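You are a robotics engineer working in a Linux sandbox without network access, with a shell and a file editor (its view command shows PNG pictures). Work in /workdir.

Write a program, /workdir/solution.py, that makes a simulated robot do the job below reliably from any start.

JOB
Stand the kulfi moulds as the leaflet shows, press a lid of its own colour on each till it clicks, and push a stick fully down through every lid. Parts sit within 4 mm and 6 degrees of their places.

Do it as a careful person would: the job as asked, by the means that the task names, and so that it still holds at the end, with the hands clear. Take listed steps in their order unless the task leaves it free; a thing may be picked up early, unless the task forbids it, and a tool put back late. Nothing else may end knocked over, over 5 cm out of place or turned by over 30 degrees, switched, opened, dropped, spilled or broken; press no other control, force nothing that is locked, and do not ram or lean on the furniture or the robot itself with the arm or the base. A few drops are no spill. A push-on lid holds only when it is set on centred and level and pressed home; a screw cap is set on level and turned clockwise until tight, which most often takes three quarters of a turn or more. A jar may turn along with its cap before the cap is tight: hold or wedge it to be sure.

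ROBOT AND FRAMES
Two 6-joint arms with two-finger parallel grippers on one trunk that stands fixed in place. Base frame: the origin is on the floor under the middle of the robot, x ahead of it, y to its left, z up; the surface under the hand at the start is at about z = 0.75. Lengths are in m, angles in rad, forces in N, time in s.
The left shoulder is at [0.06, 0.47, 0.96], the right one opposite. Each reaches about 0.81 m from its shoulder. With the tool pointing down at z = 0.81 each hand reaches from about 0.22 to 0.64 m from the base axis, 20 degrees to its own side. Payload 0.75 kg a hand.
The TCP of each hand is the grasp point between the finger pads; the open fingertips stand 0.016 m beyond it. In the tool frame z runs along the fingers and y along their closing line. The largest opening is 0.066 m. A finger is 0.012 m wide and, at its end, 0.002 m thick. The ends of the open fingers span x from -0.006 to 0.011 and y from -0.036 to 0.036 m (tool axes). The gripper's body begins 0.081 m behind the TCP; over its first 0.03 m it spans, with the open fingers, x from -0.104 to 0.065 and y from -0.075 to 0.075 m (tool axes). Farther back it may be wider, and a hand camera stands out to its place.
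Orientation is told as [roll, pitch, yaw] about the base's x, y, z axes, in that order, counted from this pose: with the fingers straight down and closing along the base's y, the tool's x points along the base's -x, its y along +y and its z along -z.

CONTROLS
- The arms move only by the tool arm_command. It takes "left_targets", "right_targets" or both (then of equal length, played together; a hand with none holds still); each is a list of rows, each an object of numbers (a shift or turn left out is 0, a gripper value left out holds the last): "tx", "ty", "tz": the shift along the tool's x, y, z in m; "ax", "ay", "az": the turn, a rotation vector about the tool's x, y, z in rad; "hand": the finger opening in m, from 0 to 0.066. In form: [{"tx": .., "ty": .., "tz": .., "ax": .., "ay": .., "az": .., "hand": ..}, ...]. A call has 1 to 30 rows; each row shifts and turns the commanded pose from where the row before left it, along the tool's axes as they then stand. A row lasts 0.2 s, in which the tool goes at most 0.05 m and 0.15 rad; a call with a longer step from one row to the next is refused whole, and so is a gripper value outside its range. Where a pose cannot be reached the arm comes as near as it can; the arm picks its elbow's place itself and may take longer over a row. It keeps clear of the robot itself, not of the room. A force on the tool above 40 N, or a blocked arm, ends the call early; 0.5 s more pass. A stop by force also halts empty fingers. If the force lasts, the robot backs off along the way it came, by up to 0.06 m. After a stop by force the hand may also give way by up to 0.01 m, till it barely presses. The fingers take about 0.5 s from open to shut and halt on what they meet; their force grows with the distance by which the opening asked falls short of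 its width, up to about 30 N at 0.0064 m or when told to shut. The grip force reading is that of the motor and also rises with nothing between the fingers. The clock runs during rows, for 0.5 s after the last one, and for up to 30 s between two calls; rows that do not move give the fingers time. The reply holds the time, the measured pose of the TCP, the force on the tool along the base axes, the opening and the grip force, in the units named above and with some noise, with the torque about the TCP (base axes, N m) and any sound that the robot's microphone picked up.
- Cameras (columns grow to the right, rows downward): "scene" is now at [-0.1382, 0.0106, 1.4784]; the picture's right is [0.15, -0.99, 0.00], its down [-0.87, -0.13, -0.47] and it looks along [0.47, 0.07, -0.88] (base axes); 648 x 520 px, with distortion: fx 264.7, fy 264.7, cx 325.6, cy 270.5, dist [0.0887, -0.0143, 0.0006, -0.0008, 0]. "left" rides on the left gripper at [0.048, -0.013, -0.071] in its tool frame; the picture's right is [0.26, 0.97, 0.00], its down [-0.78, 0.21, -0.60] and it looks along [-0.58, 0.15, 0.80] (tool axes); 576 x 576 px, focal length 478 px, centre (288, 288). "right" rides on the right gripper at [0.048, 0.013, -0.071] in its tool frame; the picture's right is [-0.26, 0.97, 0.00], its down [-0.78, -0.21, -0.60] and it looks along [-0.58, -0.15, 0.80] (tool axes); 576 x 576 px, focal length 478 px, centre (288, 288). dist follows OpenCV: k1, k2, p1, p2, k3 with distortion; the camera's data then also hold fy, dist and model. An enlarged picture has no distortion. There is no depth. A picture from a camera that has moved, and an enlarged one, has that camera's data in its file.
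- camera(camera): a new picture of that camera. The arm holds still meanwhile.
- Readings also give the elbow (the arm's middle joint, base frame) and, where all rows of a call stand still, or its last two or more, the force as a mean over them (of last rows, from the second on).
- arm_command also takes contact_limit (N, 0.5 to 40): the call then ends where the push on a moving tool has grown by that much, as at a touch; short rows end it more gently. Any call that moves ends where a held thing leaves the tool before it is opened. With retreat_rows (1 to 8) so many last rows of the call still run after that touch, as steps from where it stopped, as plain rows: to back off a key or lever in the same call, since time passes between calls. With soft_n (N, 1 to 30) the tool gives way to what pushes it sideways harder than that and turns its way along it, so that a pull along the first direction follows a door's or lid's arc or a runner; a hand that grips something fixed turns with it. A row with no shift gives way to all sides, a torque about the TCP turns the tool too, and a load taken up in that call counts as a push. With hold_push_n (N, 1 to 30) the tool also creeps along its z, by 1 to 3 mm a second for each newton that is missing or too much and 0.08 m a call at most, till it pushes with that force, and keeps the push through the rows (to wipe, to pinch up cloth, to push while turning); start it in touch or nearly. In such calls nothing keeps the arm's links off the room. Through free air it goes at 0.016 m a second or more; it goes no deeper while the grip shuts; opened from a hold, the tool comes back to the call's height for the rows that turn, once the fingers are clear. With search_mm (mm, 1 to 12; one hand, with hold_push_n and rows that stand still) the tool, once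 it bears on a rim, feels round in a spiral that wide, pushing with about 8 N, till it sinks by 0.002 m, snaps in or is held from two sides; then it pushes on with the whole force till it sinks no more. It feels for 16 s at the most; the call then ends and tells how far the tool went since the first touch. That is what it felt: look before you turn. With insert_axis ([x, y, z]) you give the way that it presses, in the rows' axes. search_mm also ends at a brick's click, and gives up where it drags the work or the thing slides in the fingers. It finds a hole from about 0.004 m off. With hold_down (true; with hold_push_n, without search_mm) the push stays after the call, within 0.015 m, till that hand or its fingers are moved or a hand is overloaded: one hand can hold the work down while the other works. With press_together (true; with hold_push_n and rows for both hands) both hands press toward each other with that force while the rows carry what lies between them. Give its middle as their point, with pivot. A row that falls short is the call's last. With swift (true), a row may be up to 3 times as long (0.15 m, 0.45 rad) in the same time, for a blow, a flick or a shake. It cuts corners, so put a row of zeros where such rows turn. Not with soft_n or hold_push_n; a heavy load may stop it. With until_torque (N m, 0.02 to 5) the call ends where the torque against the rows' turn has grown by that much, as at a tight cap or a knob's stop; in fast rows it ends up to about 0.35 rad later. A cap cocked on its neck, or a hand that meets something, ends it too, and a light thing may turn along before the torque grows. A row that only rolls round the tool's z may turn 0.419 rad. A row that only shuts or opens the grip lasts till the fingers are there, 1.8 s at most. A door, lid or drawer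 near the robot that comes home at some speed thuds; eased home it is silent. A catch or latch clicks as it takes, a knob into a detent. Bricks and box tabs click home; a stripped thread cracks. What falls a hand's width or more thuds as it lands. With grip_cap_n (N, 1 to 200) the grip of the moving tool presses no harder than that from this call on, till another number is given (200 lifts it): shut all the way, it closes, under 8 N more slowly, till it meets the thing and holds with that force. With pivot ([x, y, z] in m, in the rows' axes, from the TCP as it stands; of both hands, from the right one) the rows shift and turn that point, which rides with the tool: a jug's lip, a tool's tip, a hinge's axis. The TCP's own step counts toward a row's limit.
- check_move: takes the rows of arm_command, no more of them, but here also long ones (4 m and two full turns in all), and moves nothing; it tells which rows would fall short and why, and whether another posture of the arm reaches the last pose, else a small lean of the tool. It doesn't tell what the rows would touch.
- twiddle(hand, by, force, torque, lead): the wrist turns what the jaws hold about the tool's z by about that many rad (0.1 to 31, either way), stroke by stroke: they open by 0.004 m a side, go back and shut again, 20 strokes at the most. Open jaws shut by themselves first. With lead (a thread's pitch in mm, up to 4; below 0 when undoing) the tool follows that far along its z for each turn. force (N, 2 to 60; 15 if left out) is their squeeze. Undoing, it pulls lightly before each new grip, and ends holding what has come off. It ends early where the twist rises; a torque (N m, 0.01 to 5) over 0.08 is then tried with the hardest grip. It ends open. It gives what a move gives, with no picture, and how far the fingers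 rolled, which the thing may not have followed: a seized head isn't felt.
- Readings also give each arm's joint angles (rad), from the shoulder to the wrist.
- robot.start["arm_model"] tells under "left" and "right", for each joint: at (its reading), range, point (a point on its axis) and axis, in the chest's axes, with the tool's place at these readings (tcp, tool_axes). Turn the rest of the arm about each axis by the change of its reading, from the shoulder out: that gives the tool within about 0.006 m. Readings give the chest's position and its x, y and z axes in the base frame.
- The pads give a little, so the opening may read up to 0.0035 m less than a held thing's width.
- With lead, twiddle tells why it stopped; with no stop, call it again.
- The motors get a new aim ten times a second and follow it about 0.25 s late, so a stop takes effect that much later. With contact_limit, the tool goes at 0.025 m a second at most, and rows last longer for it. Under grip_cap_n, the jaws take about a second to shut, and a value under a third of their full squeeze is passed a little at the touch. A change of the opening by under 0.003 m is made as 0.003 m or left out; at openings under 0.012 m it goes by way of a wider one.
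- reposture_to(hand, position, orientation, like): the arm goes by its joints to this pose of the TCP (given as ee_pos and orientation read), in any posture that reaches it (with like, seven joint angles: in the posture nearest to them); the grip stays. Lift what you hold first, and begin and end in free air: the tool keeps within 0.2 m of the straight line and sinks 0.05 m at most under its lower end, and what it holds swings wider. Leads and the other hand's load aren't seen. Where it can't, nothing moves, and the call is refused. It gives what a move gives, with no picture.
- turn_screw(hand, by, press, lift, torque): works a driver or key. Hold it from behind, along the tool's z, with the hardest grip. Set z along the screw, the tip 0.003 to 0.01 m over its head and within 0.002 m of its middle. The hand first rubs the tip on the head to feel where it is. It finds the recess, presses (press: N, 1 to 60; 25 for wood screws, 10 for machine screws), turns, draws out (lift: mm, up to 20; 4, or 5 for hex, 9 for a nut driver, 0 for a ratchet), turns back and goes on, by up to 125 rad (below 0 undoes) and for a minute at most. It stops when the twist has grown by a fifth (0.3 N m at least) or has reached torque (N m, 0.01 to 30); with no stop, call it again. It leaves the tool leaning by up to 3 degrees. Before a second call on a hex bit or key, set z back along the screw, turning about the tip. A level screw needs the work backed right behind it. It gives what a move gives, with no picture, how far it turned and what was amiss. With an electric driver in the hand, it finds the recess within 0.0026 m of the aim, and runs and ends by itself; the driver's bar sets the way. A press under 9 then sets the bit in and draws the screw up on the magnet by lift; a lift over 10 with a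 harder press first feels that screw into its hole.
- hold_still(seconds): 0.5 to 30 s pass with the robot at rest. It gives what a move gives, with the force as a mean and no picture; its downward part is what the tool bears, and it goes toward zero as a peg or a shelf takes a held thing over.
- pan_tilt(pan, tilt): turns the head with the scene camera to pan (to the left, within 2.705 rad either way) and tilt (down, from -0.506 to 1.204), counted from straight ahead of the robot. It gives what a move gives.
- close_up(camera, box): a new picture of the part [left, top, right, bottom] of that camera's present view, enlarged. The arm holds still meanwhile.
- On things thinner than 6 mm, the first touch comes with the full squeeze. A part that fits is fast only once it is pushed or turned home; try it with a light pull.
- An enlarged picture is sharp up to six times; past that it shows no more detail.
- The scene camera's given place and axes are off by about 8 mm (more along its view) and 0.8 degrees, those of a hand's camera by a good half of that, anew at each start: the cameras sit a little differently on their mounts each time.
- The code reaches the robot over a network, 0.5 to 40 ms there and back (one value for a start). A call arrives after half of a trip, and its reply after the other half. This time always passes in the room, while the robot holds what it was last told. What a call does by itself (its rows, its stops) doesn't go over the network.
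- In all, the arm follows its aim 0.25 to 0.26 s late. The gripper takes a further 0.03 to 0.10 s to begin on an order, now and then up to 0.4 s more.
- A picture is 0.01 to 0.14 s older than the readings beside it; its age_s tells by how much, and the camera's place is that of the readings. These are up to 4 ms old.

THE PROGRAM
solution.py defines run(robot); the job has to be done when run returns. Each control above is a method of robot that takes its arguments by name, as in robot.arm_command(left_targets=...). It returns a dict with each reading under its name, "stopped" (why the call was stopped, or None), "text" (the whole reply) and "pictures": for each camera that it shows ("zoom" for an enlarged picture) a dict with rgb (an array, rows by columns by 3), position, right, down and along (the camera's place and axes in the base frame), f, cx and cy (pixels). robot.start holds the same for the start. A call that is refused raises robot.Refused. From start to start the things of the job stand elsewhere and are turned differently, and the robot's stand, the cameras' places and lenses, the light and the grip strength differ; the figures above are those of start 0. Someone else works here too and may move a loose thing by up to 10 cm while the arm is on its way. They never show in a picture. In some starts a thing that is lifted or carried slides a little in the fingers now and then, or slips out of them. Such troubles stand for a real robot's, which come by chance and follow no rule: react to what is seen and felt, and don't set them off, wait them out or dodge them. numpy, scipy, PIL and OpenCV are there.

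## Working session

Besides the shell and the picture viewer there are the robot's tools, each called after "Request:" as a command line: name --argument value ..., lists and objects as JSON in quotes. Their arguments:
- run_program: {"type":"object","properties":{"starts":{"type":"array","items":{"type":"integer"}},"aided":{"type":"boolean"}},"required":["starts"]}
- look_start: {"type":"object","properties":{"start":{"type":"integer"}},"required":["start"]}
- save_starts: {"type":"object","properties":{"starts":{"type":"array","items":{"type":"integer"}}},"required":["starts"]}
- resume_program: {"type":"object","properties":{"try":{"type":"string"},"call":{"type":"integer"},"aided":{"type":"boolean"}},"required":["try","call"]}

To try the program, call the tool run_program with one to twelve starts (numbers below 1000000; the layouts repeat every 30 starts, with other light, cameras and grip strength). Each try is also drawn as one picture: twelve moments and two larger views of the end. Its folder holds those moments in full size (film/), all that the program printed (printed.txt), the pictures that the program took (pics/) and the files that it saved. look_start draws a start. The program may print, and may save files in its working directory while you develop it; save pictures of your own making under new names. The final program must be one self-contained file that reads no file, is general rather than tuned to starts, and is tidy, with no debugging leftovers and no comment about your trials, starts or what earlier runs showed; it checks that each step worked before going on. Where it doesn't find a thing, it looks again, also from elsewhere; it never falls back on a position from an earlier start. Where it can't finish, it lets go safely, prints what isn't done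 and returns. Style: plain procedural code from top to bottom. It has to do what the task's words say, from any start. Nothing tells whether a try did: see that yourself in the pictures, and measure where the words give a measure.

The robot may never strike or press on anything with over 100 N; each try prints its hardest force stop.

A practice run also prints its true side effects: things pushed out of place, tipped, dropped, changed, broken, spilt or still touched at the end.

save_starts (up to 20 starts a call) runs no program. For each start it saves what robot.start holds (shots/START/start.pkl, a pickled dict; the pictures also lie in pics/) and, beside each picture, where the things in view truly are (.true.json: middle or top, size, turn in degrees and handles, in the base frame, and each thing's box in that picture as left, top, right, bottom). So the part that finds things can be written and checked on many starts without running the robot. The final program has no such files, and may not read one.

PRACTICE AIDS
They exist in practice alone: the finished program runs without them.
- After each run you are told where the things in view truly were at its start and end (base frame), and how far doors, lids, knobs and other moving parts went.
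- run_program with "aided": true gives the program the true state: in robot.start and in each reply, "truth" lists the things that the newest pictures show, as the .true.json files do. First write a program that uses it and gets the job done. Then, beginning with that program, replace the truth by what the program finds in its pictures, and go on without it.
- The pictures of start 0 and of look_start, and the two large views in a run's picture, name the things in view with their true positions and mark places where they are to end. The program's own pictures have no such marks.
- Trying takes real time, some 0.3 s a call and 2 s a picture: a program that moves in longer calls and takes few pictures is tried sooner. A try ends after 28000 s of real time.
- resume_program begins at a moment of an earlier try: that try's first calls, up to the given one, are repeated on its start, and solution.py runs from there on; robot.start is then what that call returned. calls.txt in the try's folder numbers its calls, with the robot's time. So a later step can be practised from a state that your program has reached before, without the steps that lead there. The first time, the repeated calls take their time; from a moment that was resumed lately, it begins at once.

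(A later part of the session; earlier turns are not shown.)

Request:
run_program --starts '[40,41,42,43,38,39]' --aided true

```text
start 40: the program ran to its end; ended at 1149 s after 972 calls; force stops 0; side effects: none; picture: runs/017_start40/film.png
truly, at the start (base frame, m): green kulfi mould middle [0.625, 0.3, 0.809], turned -90.0 degrees; bamboo stick middle [0.48, -0.135, 0.832], turned -90.0 degrees; green kulfi mould middle [0.545, 0.225, 0.809], turned -90.0 degrees; bamboo stick middle [0.48, -0.175, 0.832], turned -90.0 degrees; yellow kulfi mould middle [0.545, 0.375, 0.809], turned -90.0 degrees; bamboo stick middle [0.48, -0.215, 0.832], turned -90.0 degrees; yellow kulfi mould middle [0.625, 0.225, 0.809], turned -90.0 degrees; bamboo stick middle [0.48, -0.255, 0.832], turned -90.0 degrees; pink kulfi mould middle [0.625, 0.375, 0.809], turned -90.0 degrees; bamboo stick middle [0.48, -0.295, 0.832], turned -90.0 degrees; pink kulfi mould middle [0.545, 0.3, 0.809], turned -90.0 degrees; bamboo stick middle [0.48, -0.335, 0.832], turned -90.0 degrees; green kulfi lid middle [0.645, -0.24, 0.769], turned 0.0 degrees; green kulfi lid middle [0.645, -0.322, 0.769], turned 0.0 degrees; yellow kulfi lid middle [0.723, -0.322, 0.769], turned 0.0 degrees; yellow kulfi lid middle [0.567, -0.322, 0.769], turned -90.0 degrees
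truly, at the end (base frame, m): green kulfi mould middle [0.573, 0.024, 0.812], turned -128.0 degrees; bamboo stick middle [0.65, 0.025, 0.849], turned -61.0 degrees; green kulfi mould middle [0.651, 0.025, 0.812], turned -159.0 degrees; bamboo stick middle [0.48, -0.175, 0.832], turned -90.0 degrees; yellow kulfi mould middle [0.574, -0.054, 0.812], turned -102.0 degrees; bamboo stick middle [0.48, -0.215, 0.832], turned -90.0 degrees; yellow kulfi mould middle [0.65, -0.054, 0.812], turned -127.0 degrees; bamboo stick middle [0.48, -0.255, 0.832], turned -90.0 degrees; pink kulfi mould middle [0.574, -0.131, 0.812], turned -158.0 degrees; bamboo stick middle [0.48, -0.295, 0.832], turned -90.0 degrees; pink kulfi mould middle [0.65, -0.13, 0.812], turned -134.0 degrees; bamboo stick middle [0.48, -0.335, 0.832], turned -90.0 degrees; green kulfi lid middle [0.573, 0.024, 0.86], turned -55.0 degrees; green kulfi lid middle [0.651, 0.025, 0.86], turned 19.0 degrees; yellow kulfi lid middle [0.574, -0.054, 0.86], turned 23.0 degrees; yellow kulfi lid middle [0.65, -0.054, 0.86], turned -159.0 degrees
Not done: stick (near left), stick (far middle), stick (near middle), stick (far right), stick (near right)

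start 41: the program ran to its end; ended at 1343 s after 1777 calls; force stops 3, the hardest at 46 N; side effects: none; picture: runs/017_start41/film.png
truly, at the start (base frame, m): green kulfi mould middle [0.525, 0.2, 0.809], turned -90.0 degrees; bamboo stick middle [0.38, -0.235, 0.832], turned -90.0 degrees; green kulfi mould middle [0.445, 0.125, 0.809], turned -90.0 degrees; bamboo stick middle [0.38, -0.275, 0.832], turned -90.0 degrees; yellow kulfi mould middle [0.445, 0.275, 0.809], turned -90.0 degrees; bamboo stick middle [0.38, -0.315, 0.832], turned -90.0 degrees; yellow kulfi mould middle [0.525, 0.125, 0.809], turned -90.0 degrees; bamboo stick middle [0.38, -0.355, 0.832], turned -90.0 degrees; pink kulfi mould middle [0.525, 0.275, 0.809], turned -90.0 degrees; bamboo stick middle [0.38, -0.395, 0.832], turned -90.0 degrees; pink kulfi mould middle [0.445, 0.2, 0.809], turned -90.0 degrees; bamboo stick middle [0.38, -0.435, 0.832], turned -90.0 degrees; green kulfi lid middle [0.545, -0.34, 0.769], turned 0.0 degrees; green kulfi lid middle [0.545, -0.422, 0.769], turned 0.0 degrees; yellow kulfi lid middle [0.623, -0.422, 0.769], turned 0.0 degrees; yellow kulfi lid middle [0.467, -0.422, 0.769], turned -90.0 degrees
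truly, at the end (base frame, m): green kulfi mould middle [0.515, -0.109, 0.812], turned -45.0 degrees; bamboo stick middle [0.38, -0.235, 0.832], turned -90.0 degrees; green kulfi mould middle [0.592, -0.121, 0.812], turned -114.0 degrees; bamboo stick middle [0.38, -0.275, 0.832], turned -90.0 degrees; yellow kulfi mould middle [0.504, -0.186, 0.812], turned -127.0 degrees; bamboo stick middle [0.38, -0.315, 0.832], turned -90.0 degrees; yellow kulfi mould middle [0.582, -0.2, 0.812], turned -112.0 degrees; bamboo stick middle [0.38, -0.355, 0.832], turned -90.0 degrees; pink kulfi mould middle [0.429, 0.037, 0.777], turned 178.0 degrees; bamboo stick middle [0.38, -0.395, 0.832], turned -90.0 degrees; pink kulfi mould middle [0.403, -0.04, 0.777], turned -51.0 degrees; bamboo stick middle [0.38, -0.435, 0.832], turned -90.0 degrees; green kulfi lid middle [0.554, -0.364, 0.769], turned 113.0 degrees; green kulfi lid middle [0.554, -0.418, 0.769], turned 6.0 degrees; yellow kulfi lid middle [0.459, -0.041, 0.769], turned 125.0 degrees; yellow kulfi lid middle [0.448, -0.412, 0.769], turned -94.0 degrees
Not done: lid (far left), stick (far left), lid (near left), stick (near left), lid (far middle), stick (far middle), lid (near middle), stick (near middle), mould (far right), lid (far right), stick (far right), mould (near right), lid (near right), stick (near right)

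start 42: the program ran to its end; ended at 981 s after 749 calls; force stops 0; side effects: none; picture: runs/017_start42/film.png
truly, at the start (base frame, m): green kulfi mould middle [0.525, 0.25, 0.809], turned -90.0 degrees; bamboo stick middle [0.38, -0.185, 0.832], turned -90.0 degrees; green kulfi mould middle [0.445, 0.175, 0.809], turned -90.0 degrees; bamboo stick middle [0.38, -0.225, 0.832], turned -90.0 degrees; yellow kulfi mould middle [0.445, 0.325, 0.809], turned -90.0 degrees; bamboo stick middle [0.38, -0.265, 0.832], turned -90.0 degrees; yellow kulfi mould middle [0.525, 0.175, 0.809], turned -90.0 degrees; bamboo stick middle [0.38, -0.305, 0.832], turned -90.0 degrees; pink kulfi mould middle [0.525, 0.325, 0.809], turned -90.0 degrees; bamboo stick middle [0.38, -0.345, 0.832], turned -90.0 degrees; pink kulfi mould middle [0.445, 0.25, 0.809], turned -90.0 degrees; bamboo stick middle [0.38, -0.385, 0.832], turned -90.0 degrees; green kulfi lid middle [0.545, -0.29, 0.769], turned 0.0 degrees; green kulfi lid middle [0.545, -0.372, 0.769], turned 0.0 degrees; yellow kulfi lid middle [0.623, -0.372, 0.769], turned 0.0 degrees; yellow kulfi lid middle [0.467, -0.372, 0.769], turned -90.0 degrees
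truly, at the end (base frame, m): green kulfi mould middle [0.473, -0.025, 0.812], turned -40.0 degrees; bamboo stick middle [0.471, -0.181, 0.849], turned -78.0 degrees; green kulfi mould middle [0.55, -0.026, 0.812], turned -174.0 degrees; bamboo stick middle [0.553, -0.182, 0.849], turned -125.0 degrees; yellow kulfi mould middle [0.472, -0.102, 0.812], turned -124.0 degrees; bamboo stick middle [0.473, -0.103, 0.849], turned -99.0 degrees; yellow kulfi mould middle [0.552, -0.102, 0.812], turned -130.0 degrees; bamboo stick middle [0.551, -0.103, 0.849], turned -87.0 degrees; pink kulfi mould middle [0.552, -0.182, 0.812], turned -153.0 degrees; bamboo stick middle [0.473, -0.024, 0.849], turned -126.0 degrees; pink kulfi mould middle [0.472, -0.181, 0.812], turned -122.0 degrees; bamboo stick middle [0.55, -0.026, 0.849], turned -114.0 degrees; green kulfi lid middle [0.473, -0.025, 0.86], turned 9.0 degrees; green kulfi lid middle [0.55, -0.026, 0.86], turned 15.0 degrees; yellow kulfi lid middle [0.552, -0.102, 0.86], turned 12.0 degrees; yellow kulfi lid middle [0.473, -0.102, 0.861], turned -50.0 degrees
All six moulds stand with their lids and sticks.

start 43: the program ran to its end; ended at 832 s after 641 calls; force stops 0; side effects: none; picture: runs/017_start43/film.png
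truly, at the start (base frame, m): green kulfi mould middle [0.475, 0.3, 0.809], turned -90.0 degrees; bamboo stick middle [0.33, -0.135, 0.832], turned -90.0 degrees; green kulfi mould middle [0.395, 0.225, 0.809], turned -90.0 degrees; bamboo stick middle [0.33, -0.175, 0.832], turned -90.0 degrees; yellow kulfi mould middle [0.395, 0.375, 0.809], turned -90.0 degrees; bamboo stick middle [0.33, -0.215, 0.832], turned -90.0 degrees; yellow kulfi mould middle [0.475, 0.225, 0.809], turned -90.0 degrees; bamboo stick middle [0.33, -0.255, 0.832], turned -90.0 degrees; pink kulfi mould middle [0.475, 0.375, 0.809], turned -90.0 degrees; bamboo stick middle [0.33, -0.295, 0.832], turned -90.0 degrees; pink kulfi mould middle [0.395, 0.3, 0.809], turned -90.0 degrees; bamboo stick middle [0.33, -0.335, 0.832], turned -90.0 degrees; green kulfi lid middle [0.495, -0.24, 0.769], turned 0.0 degrees; green kulfi lid middle [0.495, -0.322, 0.769], turned 0.0 degrees; yellow kulfi lid middle [0.573, -0.322, 0.769], turned 0.0 degrees; yellow kulfi lid middle [0.417, -0.322, 0.769], turned -90.0 degrees
truly, at the end (base frame, m): green kulfi mould middle [0.423, 0.024, 0.812], turned -89.0 degrees; bamboo stick middle [0.5, 0.024, 0.849], turned -66.0 degrees; green kulfi mould middle [0.5, 0.025, 0.812], turned -69.0 degrees; bamboo stick middle [0.422, -0.132, 0.849], turned -97.0 degrees; yellow kulfi mould middle [0.422, -0.052, 0.812], turned -131.0 degrees; bamboo stick middle [0.501, -0.13, 0.849], turned -100.0 degrees; yellow kulfi mould middle [0.5, -0.053, 0.812], turned -126.0 degrees; bamboo stick middle [0.421, -0.053, 0.849], turned -110.0 degrees; pink kulfi mould middle [0.502, -0.131, 0.812], turned -159.0 degrees; bamboo stick middle [0.5, -0.053, 0.849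], turned -99.0 degrees; pink kulfi mould middle [0.423, -0.132, 0.812], turned -139.0 degrees; bamboo stick middle [0.424, 0.024, 0.849], turned -80.0 degrees; green kulfi lid middle [0.423, 0.024, 0.86], turned 9.0 degrees; green kulfi lid middle [0.5, 0.025, 0.86], turned 26.0 degrees; yellow kulfi lid middle [0.5, -0.053, 0.86], turned 8.0 degrees; yellow kulfi lid middle [0.422, -0.052, 0.86], turned -65.0 degrees
All six moulds stand with their lids and sticks.

start 38: the program ran to its end; ended at 1134 s after 1002 calls; force stops 0; side effects: none; picture: runs/017_start38/film.png
truly, at the start (base frame, m): green kulfi mould middle [0.625, 0.25, 0.809], turned -90.0 degrees; bamboo stick middle [0.48, -0.185, 0.832], turned -90.0 degrees; green kulfi mould middle [0.545, 0.175, 0.809], turned -90.0 degrees; bamboo stick middle [0.48, -0.225, 0.832], turned -90.0 degrees; yellow kulfi mould middle [0.545, 0.325, 0.809], turned -90.0 degrees; bamboo stick middle [0.48, -0.265, 0.832], turned -90.0 degrees; yellow kulfi mould middle [0.625, 0.175, 0.809], turned -90.0 degrees; bamboo stick middle [0.48, -0.305, 0.832], turned -90.0 degrees; pink kulfi mould middle [0.625, 0.325, 0.809], turned -90.0 degrees; bamboo stick middle [0.48, -0.345, 0.832], turned -90.0 degrees; pink kulfi mould middle [0.545, 0.25, 0.809], turned -90.0 degrees; bamboo stick middle [0.48, -0.385, 0.832], turned -90.0 degrees; green kulfi lid middle [0.645, -0.29, 0.769], turned 0.0 degrees; green kulfi lid middle [0.645, -0.372, 0.769], turned 0.0 degrees; yellow kulfi lid middle [0.723, -0.372, 0.769], turned 0.0 degrees; yellow kulfi lid middle [0.567, -0.372, 0.769], turned -90.0 degrees
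truly, at the end (base frame, m): green kulfi mould middle [0.573, -0.025, 0.812], turned -52.0 degrees; bamboo stick middle [0.48, -0.185, 0.832], turned -90.0 degrees; green kulfi mould middle [0.651, -0.024, 0.812], turned -129.0 degrees; bamboo stick middle [0.48, -0.225, 0.832], turned -90.0 degrees; yellow kulfi mould middle [0.574, -0.104, 0.812], turned -103.0 degrees; bamboo stick middle [0.48, -0.265, 0.832], turned -90.0 degrees; yellow kulfi mould middle [0.652, -0.103, 0.812], turned -131.0 degrees; bamboo stick middle [0.48, -0.305, 0.832], turned -90.0 degrees; pink kulfi mould middle [0.574, -0.181, 0.812], turned -142.0 degrees; bamboo stick middle [0.48, -0.345, 0.832], turned -90.0 degrees; pink kulfi mould middle [0.652, -0.182, 0.812], turned -137.0 degrees; bamboo stick middle [0.48, -0.385, 0.832], turned -90.0 degrees; green kulfi lid middle [0.645, -0.29, 0.769], turned 0.0 degrees; green kulfi lid middle [0.573, -0.025, 0.86], turned 32.0 degrees; yellow kulfi lid middle [0.652, -0.104, 0.861], turned 9.0 degrees; yellow kulfi lid middle [0.574, -0.104, 0.861], turned 174.0 degrees
Not done: lid (far left), stick (far left), stick (near left), stick (far middle), stick (near middle), stick (far right), stick (near right)

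start 39: the program ran to its end; ended at 1802 s after 1309 calls; force stops 0; side effects: none; picture: runs/017_start39/film.png
truly, at the start (base frame, m): green kulfi mould middle [0.625, 0.2, 0.809], turned -90.0 degrees; bamboo stick middle [0.48, -0.235, 0.832], turned -90.0 degrees; green kulfi mould middle [0.545, 0.125, 0.809], turned -90.0 degrees; bamboo stick middle [0.48, -0.275, 0.832], turned -90.0 degrees; yellow kulfi mould middle [0.545, 0.275, 0.809], turned -90.0 degrees; bamboo stick middle [0.48, -0.315, 0.832], turned -90.0 degrees; yellow kulfi mould middle [0.625, 0.125, 0.809], turned -90.0 degrees; bamboo stick middle [0.48, -0.355, 0.832], turned -90.0 degrees; pink kulfi mould middle [0.625, 0.275, 0.809], turned -90.0 degrees; bamboo stick middle [0.48, -0.395, 0.832], turned -90.0 degrees; pink kulfi mould middle [0.545, 0.2, 0.809], turned -90.0 degrees; bamboo stick middle [0.48, -0.435, 0.832], turned -90.0 degrees; green kulfi lid middle [0.645, -0.34, 0.769], turned 0.0 degrees; green kulfi lid middle [0.645, -0.422, 0.769], turned 0.0 degrees; yellow kulfi lid middle [0.723, -0.422, 0.769], turned 0.0 degrees; yellow kulfi lid middle [0.567, -0.422, 0.769], turned -90.0 degrees
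truly, at the end (base frame, m): green kulfi mould middle [0.575, -0.075, 0.812], turned -103.0 degrees; bamboo stick middle [0.5, -0.229, 0.832], turned -68.0 degrees; green kulfi mould middle [0.653, -0.074, 0.812], turned -81.0 degrees; bamboo stick middle [0.503, -0.269, 0.832], turned -68.0 degrees; yellow kulfi mould middle [0.653, -0.152, 0.812], turned -112.0 degrees; bamboo stick middle [0.502, -0.308, 0.832], turned -93.0 degrees; yellow kulfi mould middle [0.575, -0.153, 0.812], turned -122.0 degrees; bamboo stick middle [0.501, -0.347, 0.832], turned -93.0 degrees; pink kulfi mould middle [0.653, -0.231, 0.812], turned -129.0 degrees; bamboo stick middle [0.499, -0.388, 0.832], turned -90.0 degrees; pink kulfi mould middle [0.575, -0.23, 0.812], turned -115.0 degrees; bamboo stick middle [0.5, -0.427, 0.832], turned -91.0 degrees; green kulfi lid middle [0.653, -0.074, 0.86], turned -54.0 degrees; green kulfi lid middle [0.575, -0.075, 0.86], turned 32.0 degrees; yellow kulfi lid middle [0.653, -0.152, 0.86], turned 10.0 degrees; yellow kulfi lid middle [0.574, -0.152, 0.861], turned -34.0 degrees
Not done: stick (far left), stick (near left), stick (far middle), stick (near middle), stick (far right), stick (near right)
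```

```bash
cd /workdir; cat > dev/sm.sh <<'E'
#!/bin/bash
# summary of a run log: failed steps with the lines before
f=$1/log.txt; n=${2:-6}; m=${3:-2}
grep -c "" $f; grep ">>" $f | grep -v "None \['heard: snap'\]" | cut -c1-200 | head -8
grep -v "confirm\|colour\|scan" $f | grep -B$n -m$m "STEP.*False" | cut -c1-170
E
chmod +x dev/sm.sh; for s in 42 43; do echo == $s; dev/sm.sh runs/017_start$s 7 3; done; echo == 41; dev/sm.sh runs/017_start41 14 1
```

```text
== 42
893
[409] look r 118 0.4322 [-0.2 -0.2 -0.0 0.3 -0.9 -0.2] [0.3 0.3 0.3]
[409] refit mould 75 0.68 [-0.2 -0.0 -0.0 -0.0 -0.0 -0.0] [0.3 0.2 0.2]
[409] refit mould 53 0.4906 [-0.8 0.3 -0.1 -0.3 -0.1 -0.0] [0.3 0.2 0.7]
[409] held True 107 0.7664 [ 0.0 0.0 -0.0 -0.0 -0.0 0.0] [0.1 0.1 0.1]
[409] held False 23 0.3913 [-0.2 -0.1 -0.1 0.2 -0.7 0.0] [0.5 0.6 0.5]
[409] hover 2 False [-0.1 0.2 -0.3] grip [-0.1 -0.1 0.0 -1.2 -2.9 0.1]
[409] TRUTH yellow kulfi lid est-true [ -4.0 -74.6 23.3] base [-3.9 5.1 -0.3] tilt 0 est tilt 0.01354 [0.85, 0.87]
[409] STEP lid far right 0 False
--
[465] TRUTH yellow kulfi lid est-true [ -5.1 -73.9 -1.5] base None tilt 0 est tilt 0.9451 [0.851, 0.871]
[468]   >> None ['heard: snap']
[468] settle True 2 [0.7 0.2 1.2]
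[470] STEP lid near right 0 True
[470] PLAN stick None right 36 3.971 False
[473] look r 722 0.6219 [-0.4 0.3 -2.7 -5.7 6.6 3.9] [0.1 0.3 0.6]
[473] refit stick 64 0.4844 [-0.0 -0.2 -0.0 0.2 0.5 0.0] [0.7 1.8 1.0]
[473] STEP stick far left 0 False
--
[547] refit lid 118 0.8644 [-0.0 0.1 -0.0 0.0 0.2 -0.0] [0.2 0.1 0.2]
[547] refit lid 57 0.8246 [ 0.1 -0.1 -0.1 -0.4 0.1 0.0] [0.3 0.3 0.6]
[547] held True 62 0.7903 [-0.3 -0.2 -0.3 3.9 -5.6 -1.3] [0.7 0.5 1.9]
[547] held False 53 0.4717 [ 0.9  0.9 -6.4 18.9 -25.9  1.5] [0.6 0.4 0.7]
[547] hover 1 True [ 0.4 -0.3 1.8] grip [ 0.3  0.6 -0.4 -10.5 -38.5 11.4]
[547] TRUTH bamboo stick est-true [-7.0 3.2 6.0] base [-4.0 5.5 -0.3] tilt 1 est tilt 0.382 [0.872, 1.007]
[548] lower [ 5.0 6.1 15.2]
[548] STEP stick near left 0 False
== 43
715
[432] settle True 1 [0.1 0.1 1.1]
[434] press 5 [-1.1 0.2 -0.6 2.5 8.1 3.2] [-6.0 6.4 7.0]
[435] press 9 [-2.2 1.5 -0.8 4.3 11.7 2.1] [-4.1 5.1 11.6]
[438] STEP stick far left 0 True
[438] PLAN stick None right 20 1.121 False
[441] look r 588 0.5765 [ 1.3 -0.9 0.5 2.7 4.6 5.0] [0.1 0.1 0.2]
[441] refit stick 76 0.4868 [-0.4 -0.1 0.1 -1.6 -0.9 0.0] [1.3 0.9 0.5]
[441] STEP stick near left 0 False
== 41
5794
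[115]   >> stopped in row 4 (right hand): the force on the tool passed its limit at 40 N (the readings are from after the stop); the commanded pose is now the measured one ['stops so far: 1, the harde
[159]   >> None ['stops so far: 1, the hardest at 40 N']
[161]   >> None ['stops so far: 1, the hardest at 40 N']
[163]   >> None ['stops so far: 1, the hardest at 40 N']
[164]   >> None ['stops so far: 1, the hardest at 40 N']
[165]   >> None ['stops so far: 1, the hardest at 40 N']
[166]   >> None ['stops so far: 1, the hardest at 40 N']
[167]   >> None ['stops so far: 1, the hardest at 40 N']
[104] settle True 2 [ 0.9 1.2 -1.7]
[106] look l 366 0.6475 [ 0.3 -0.5 0.5 4.0 -0.1 1.6] [0.4 0.5 0.3]
[106] held True 112 0.875 [ 0.0 0.0 0.0 -0.2 -0.1 0.3] [0.1 0.1 0.1]
[106] held False 65 0.6923 [ 0.3 0.1 0.0 0.3 0.3 -1.2] [0.3 0.2 0.3]
[106] hover 1 True [ 0.5 1.7 -2.0] grip [-1.0 0.0 -0.5 -7.2 -7.5 -1.6]
[106] TRUTH yellow kulfi mould est-true [ 4.6 10.8 -0.0] base None tilt 0 est tilt 0.09809 [0.767, 0.867]
[107] lower [1.7 2.2 2.9]
[111] look l 609 0.6256 [-1.0 0.9 -0.1 -3.0 -3.2 1.5] [0.1 0.1 0.2]
[111] refit mould 132 0.947 [-0.0 -0.0 -0.0 0.8 -0.8 -0.0] [0.1 0.1 0.2]
[111] sits [-0.0 -0.0 -0.0] 0.0654
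[111] TRUTH yellow kulfi mould est-true [ 5.7 10.3 -0.0] base None tilt 0 est tilt 0.0654 [0.759, 0.859]
[111] PLAN mould yellow right 20 0.02542 False
[114] look: few points
[114] refit mould 0 0 [0.0 0.0 0.0 0.0 0.0 0.0] [2.0 2.0 1.0]
[114] STEP mould near middle 0 False
```

```bash
cd /workdir/runs/017_start41 && sed -n '110,118p' calls.txt | cut -c1-260; ls pics | grep png | sed -n '42,60p' | tr '\n' ' '; ls | grep -E "^(d011|f0)" | head -20 | tr '\n' ' '; grep -v "confirm\|colour\|scan" log.txt | grep -n "PLAN\|STEP\|SURVEY" | head -24
```

```text
110 172.3 s arm_command
111 172.4 s camera
112 178.1 s arm_command
113 181.8 s arm_command
114 181.9 s camera
115 183.7 s arm_command
116 184.7 s pan_tilt
117 184.7 s camera
118 184.8 s close_up
1006_zoom.png 1007_zoom.png 1008_zoom.png 1009_zoom.png 1010_zoom.png 1011_zoom.png 1012_zoom.png 1013_zoom.png 1014_zoom.png 1015_zoom.png 1016_zoom.png 1017_zoom.png 1018_zoom.png 101_zoom.png 1020_scene.png 1021_zoom.png 1022_zoom.png 1023_zoom.png 1024_zoom.png d0111_76_look.jpg d0111_77_refit.jpg d0114_78_refit.jpg d0119_79_confirm.jpg f0114_refit.pkl f0220_refit.pkl f0259_refit.pkl f0298_refit.pkl f0337_refit.pkl f0348_look.pkl f0399_refit.pkl f0480_refit.pkl f0499_refit.pkl f0541_refit.pkl f0582_refit.pkl f0624_refit.pkl f0630_look.pkl f0754_look.pkl f0796_look.pkl f0839_look.pkl 1:[13] SURVEY True [0, 0, 0]
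2:[13] PLAN mould green right 50 5.146 False
31:[38] STEP mould far left 0 True
32:[38] PLAN mould green left 36 4.793 False
61:[69] STEP mould near left 0 True
62:[69] PLAN mould yellow right 62 10.65 False
89:[90] STEP mould far middle 0 True
90:[90] PLAN mould yellow left 20 8.201 [410.0 30.0 759.0]
115:[111] PLAN mould yellow right 20 0.02542 False
118:[114] STEP mould near middle 0 False
120:[128] SURVEY False [3, 2, 6]
121:[142] SURVEY False [3, 2, 6]
122:[158] SURVEY False [3, 2, 6]
123:[158] PLAN mould yellow right 20 0.01612 False
170:[185] STEP mould near middle 1 True
171:[185] PLAN mould pink left 20 8.471 [480.0 50.0 759.0]
208:[205] PLAN mould pink right 28 0.4615 False
228:[220] STEP mould far right 0 False
230:[233] SURVEY False [3, 1, 0]
231:[245] SURVEY False [3, 1, 0]
232:[257] SURVEY False [3, 1, 0]
235:[259] STEP mould far right 1 False
237:[272] SURVEY False [3, 1, 0]
238:[284] SURVEY False [3, 1, 0]
```

```bash
cd /workdir/runs/017_start41 && python3 - <<'E'
import cv2,numpy as np,glob,json
fs=sorted(glob.glob('pics/*.png'),key=lambda f:int(f.split('/')[1].split('_')[0]))
sel=[f for f in fs if 125<=int(f.split('/')[1].split('_')[0])<=136]; print(sel)
ims=[cv2.imread('d0114_78_refit.jpg')]+[cv2.imread(f) for f in sel if 'scene' in f or 'zoom' in f][:2]
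M=np.zeros((576,576+648*2,3),np.uint8); x=0
for i in ims: M[:i.shape[0],x:x+i.shape[1]]=i; x+=i.shape[1]
cv2.imwrite('/workdir/pics/m1.png',M)
E
```

```text
['pics/127_zoom.png', 'pics/128_left.png', 'pics/133_left.png']
```

View /workdir/pics/m1.png

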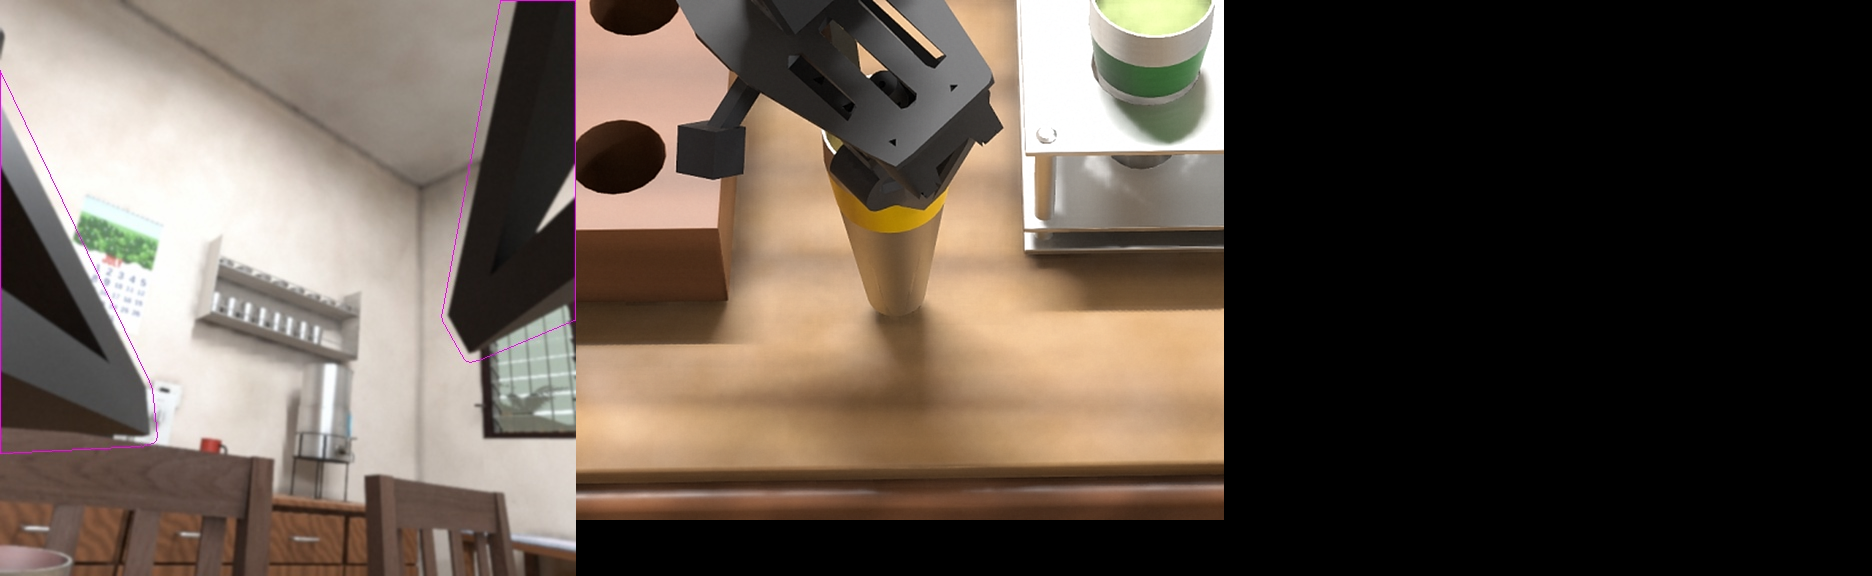

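```bash
cd /workdir && cp solution.py /tmp/sol_keep.py && cat > solution.py <<'E'
def run(robot):
    print([ (k,v) for k,v in robot.start.items() if k.startswith('right') and ('joint' in k or 'pos' in k or 'orient' in k)])
E
python3 - <<'E'
import pickle
st=pickle.load(open('/workdir/shots/0/start.pkl','rb'))
for j in st['arm_model']['right']['joints']: print(j['range'],j['axis'])
E
sed -n '84,93p' runs/017_start41/calls.txt | tr '\n' ';'
```

```text
84 135.9 s arm_command;85 137.9 s arm_command;86 139.4 s arm_command;87 140.6 s arm_command;88 141.7 s arm_command;89 143.3 s arm_command;90 143.3 s camera;91 147.7 s arm_command;92 151.1 s arm_command;93 151.1 s camera;Traceback (most recent call last):
  File "<stdin>", line 3, in <module>
KeyError: 'joints'
```

Request:
resume_program --try "017_start41" --call 110 --aided true

```text
start 41: the program ran to its end; ended at 172 s after 0 calls; force stops 0; side effects: none; picture: runs/018_start41/film.png
truly, at the start (base frame, m): green kulfi mould middle [0.525, 0.2, 0.809], turned -90.0 degrees; bamboo stick middle [0.38, -0.235, 0.832], turned -90.0 degrees; green kulfi mould middle [0.445, 0.125, 0.809], turned -90.0 degrees; bamboo stick middle [0.38, -0.275, 0.832], turned -90.0 degrees; yellow kulfi mould middle [0.445, 0.275, 0.809], turned -90.0 degrees; bamboo stick middle [0.38, -0.315, 0.832], turned -90.0 degrees; yellow kulfi mould middle [0.525, 0.125, 0.809], turned -90.0 degrees; bamboo stick middle [0.38, -0.355, 0.832], turned -90.0 degrees; pink kulfi mould middle [0.525, 0.275, 0.809], turned -90.0 degrees; bamboo stick middle [0.38, -0.395, 0.832], turned -90.0 degrees; pink kulfi mould middle [0.445, 0.2, 0.809], turned -90.0 degrees; bamboo stick middle [0.38, -0.435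, 0.832], turned -90.0 degrees; green kulfi lid middle [0.545, -0.34, 0.769], turned 0.0 degrees; green kulfi lid middle [0.545, -0.422, 0.769], turned 0.0 degrees; yellow kulfi lid middle [0.623, -0.422, 0.769], turned 0.0 degrees; yellow kulfi lid middle [0.467, -0.422, 0.769], turned -90.0 degrees
truly, at the end (base frame, m): green kulfi mould middle [0.472, -0.075, 0.812], turned -38.0 degrees; bamboo stick middle [0.38, -0.235, 0.832], turned -90.0 degrees; green kulfi mould middle [0.55, -0.074, 0.812], turned -108.0 degrees; bamboo stick middle [0.38, -0.275, 0.832], turned -90.0 degrees; yellow kulfi mould middle [0.406, 0.022, 0.809], turned -100.0 degrees; bamboo stick middle [0.38, -0.315, 0.832], turned -90.0 degrees; yellow kulfi mould middle [0.55, -0.152, 0.812], turned -108.0 degrees; bamboo stick middle [0.38, -0.355, 0.832], turned -90.0 degrees; pink kulfi mould middle [0.525, 0.275, 0.809], turned -90.0 degrees; bamboo stick middle [0.38, -0.395, 0.832], turned -90.0 degrees; pink kulfi mould middle [0.445, 0.2, 0.809], turned -90.0 degrees; bamboo stick middle [0.38, -0.435, 0.832], turned -90.0 degrees; green kulfi lid middle [0.545, -0.34, 0.769], turned 0.0 degrees; green kulfi lid middle [0.545, -0.422, 0.769], turned 0.0 degrees; yellow kulfi lid middle [0.623, -0.422, 0.769], turned 0.0 degrees; yellow kulfi lid middle [0.467, -0.422, 0.769], turned -90.0 degrees
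[('right_ee_pos', [0.5063, -0.259, 0.941]), ('right_orientation', [0.016, -0.913, 0.424]), ('right_joint angles', [0.44, 0.14, 0.0, 2.101, -0.18, -0.012, 0.188])]
```

```bash
cd /workdir && cat > solution.py <<'E'
def run(robot):
    print([l for l in robot.start['text'].split('\n') if not l.startswith(('left_','chest'))])
E
python3 - <<'E'
import pickle
st=pickle.load(open('/workdir/shots/0/start.pkl','rb'))
print(str(st['arm_model']['right'])[:1100])
E
```

```text
{'at': [1.00723, 0.78313, 0.0, 0.61854, 0.0007, 1.76523, 0.99833], 'range': [[-3.05433, 3.05433], [-1.81514, 1.22173], [0.0, 0.0], [0.03491, 3.10669], [-3.05433, 3.05433], [-1.8326, 2.19911], [-3.05433, 3.05433]], 'point': [[0.06, -0.47, -0.0481], [0.06, -0.47, 0.0], [0.06, -0.47, 0.0], [0.1956, -0.2554, 0.1706], [0.3009, -0.0887, 0.2042], [0.3536, -0.0054, 0.2211], [0.3521, -0.0076, 0.1164]], 'axis': [[0.0, 0.0, 1.0], [-0.8453, 0.5342, 0.0], [0.0, 0.0, 0.0], [-0.8453, 0.5342, 0.0], [0.5266, 0.8333, 0.1683], [-0.8454, 0.5341, 0.0007], [-0.0141, -0.0211, -0.9997]], 'slides': [False, False, False, False, False, False, False], 'tcp': [0.3509, -0.0096, 0.0214], 'tool_axes': [[-0.9999, -0.0081, 0.0135], [-0.0084, 0.9997, -0.021], [-0.0133, -0.0211, -0.9997]]}
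```

Request:
resume_program --try "017_start41" --call 91 --aided true

```text
start 41: the program ran to its end; ended at 148 s after 0 calls; force stops 0; side effects: none; picture: runs/019_start41/film.png
truly, at the start (base frame, m): green kulfi mould middle [0.525, 0.2, 0.809], turned -90.0 degrees; bamboo stick middle [0.38, -0.235, 0.832], turned -90.0 degrees; green kulfi mould middle [0.445, 0.125, 0.809], turned -90.0 degrees; bamboo stick middle [0.38, -0.275, 0.832], turned -90.0 degrees; yellow kulfi mould middle [0.445, 0.275, 0.809], turned -90.0 degrees; bamboo stick middle [0.38, -0.315, 0.832], turned -90.0 degrees; yellow kulfi mould middle [0.525, 0.125, 0.809], turned -90.0 degrees; bamboo stick middle [0.38, -0.355, 0.832], turned -90.0 degrees; pink kulfi mould middle [0.525, 0.275, 0.809], turned -90.0 degrees; bamboo stick middle [0.38, -0.395, 0.832], turned -90.0 degrees; pink kulfi mould middle [0.445, 0.2, 0.809], turned -90.0 degrees; bamboo stick middle [0.38, -0.435, 0.832], turned -90.0 degrees; green kulfi lid middle [0.545, -0.34, 0.769], turned 0.0 degrees; green kulfi lid middle [0.545, -0.422, 0.769], turned 0.0 degrees; yellow kulfi lid middle [0.623, -0.422, 0.769], turned 0.0 degrees; yellow kulfi lid middle [0.467, -0.422, 0.769], turned -90.0 degrees
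truly, at the end (base frame, m): green kulfi mould middle [0.472, -0.075, 0.812], turned -38.0 degrees; bamboo stick middle [0.38, -0.235, 0.832], turned -90.0 degrees; green kulfi mould middle [0.55, -0.074, 0.812], turned -108.0 degrees; bamboo stick middle [0.38, -0.275, 0.832], turned -90.0 degrees; yellow kulfi mould middle [0.445, 0.275, 0.809], turned -90.0 degrees; bamboo stick middle [0.38, -0.315, 0.832], turned -90.0 degrees; yellow kulfi mould middle [0.55, -0.152, 0.812], turned -108.0 degrees; bamboo stick middle [0.38, -0.355, 0.832], turned -90.0 degrees; pink kulfi mould middle [0.525, 0.275, 0.809], turned -90.0 degrees; bamboo stick middle [0.38, -0.395, 0.832], turned -90.0 degrees; pink kulfi mould middle [0.445, 0.2, 0.809], turned -90.0 degrees; bamboo stick middle [0.38, -0.435, 0.832], turned -90.0 degrees; green kulfi lid middle [0.545, -0.34, 0.769], turned 0.0 degrees; green kulfi lid middle [0.545, -0.422, 0.769], turned 0.0 degrees; yellow kulfi lid middle [0.623, -0.422, 0.769], turned 0.0 degrees; yellow kulfi lid middle [0.467, -0.422, 0.769], turned -90.0 degrees
['t: 147.7', 'right_ee_pos: [0.5074, -0.2574, 0.9402]', 'right_orientation: [0.021, -0.913, 0.419]', 'right_force: [8.7, 4.5, -4.7]', 'right_ft_torque: [0.11, -0.09, -0.02]', 'right_gripper_width: 0.066', 'right_gripper_force: 0.0', 'right_joint angles: [0.443, 0.145, 0.0, 2.096, -0.178, -0.012, 0.192]', 'right_elbow: [0.1521, -0.4261, 1.248]', "right hand out of reach, approached as far as the arm can: row 11 (row 11: the arm can't take that pose from this posture; short by 0.027 m and 0.07 rad)", "right joints allow a turn about the tool's z of: [4.014, -5.236]", 'head pan, tilt: [-0.002, 0.85]']
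```

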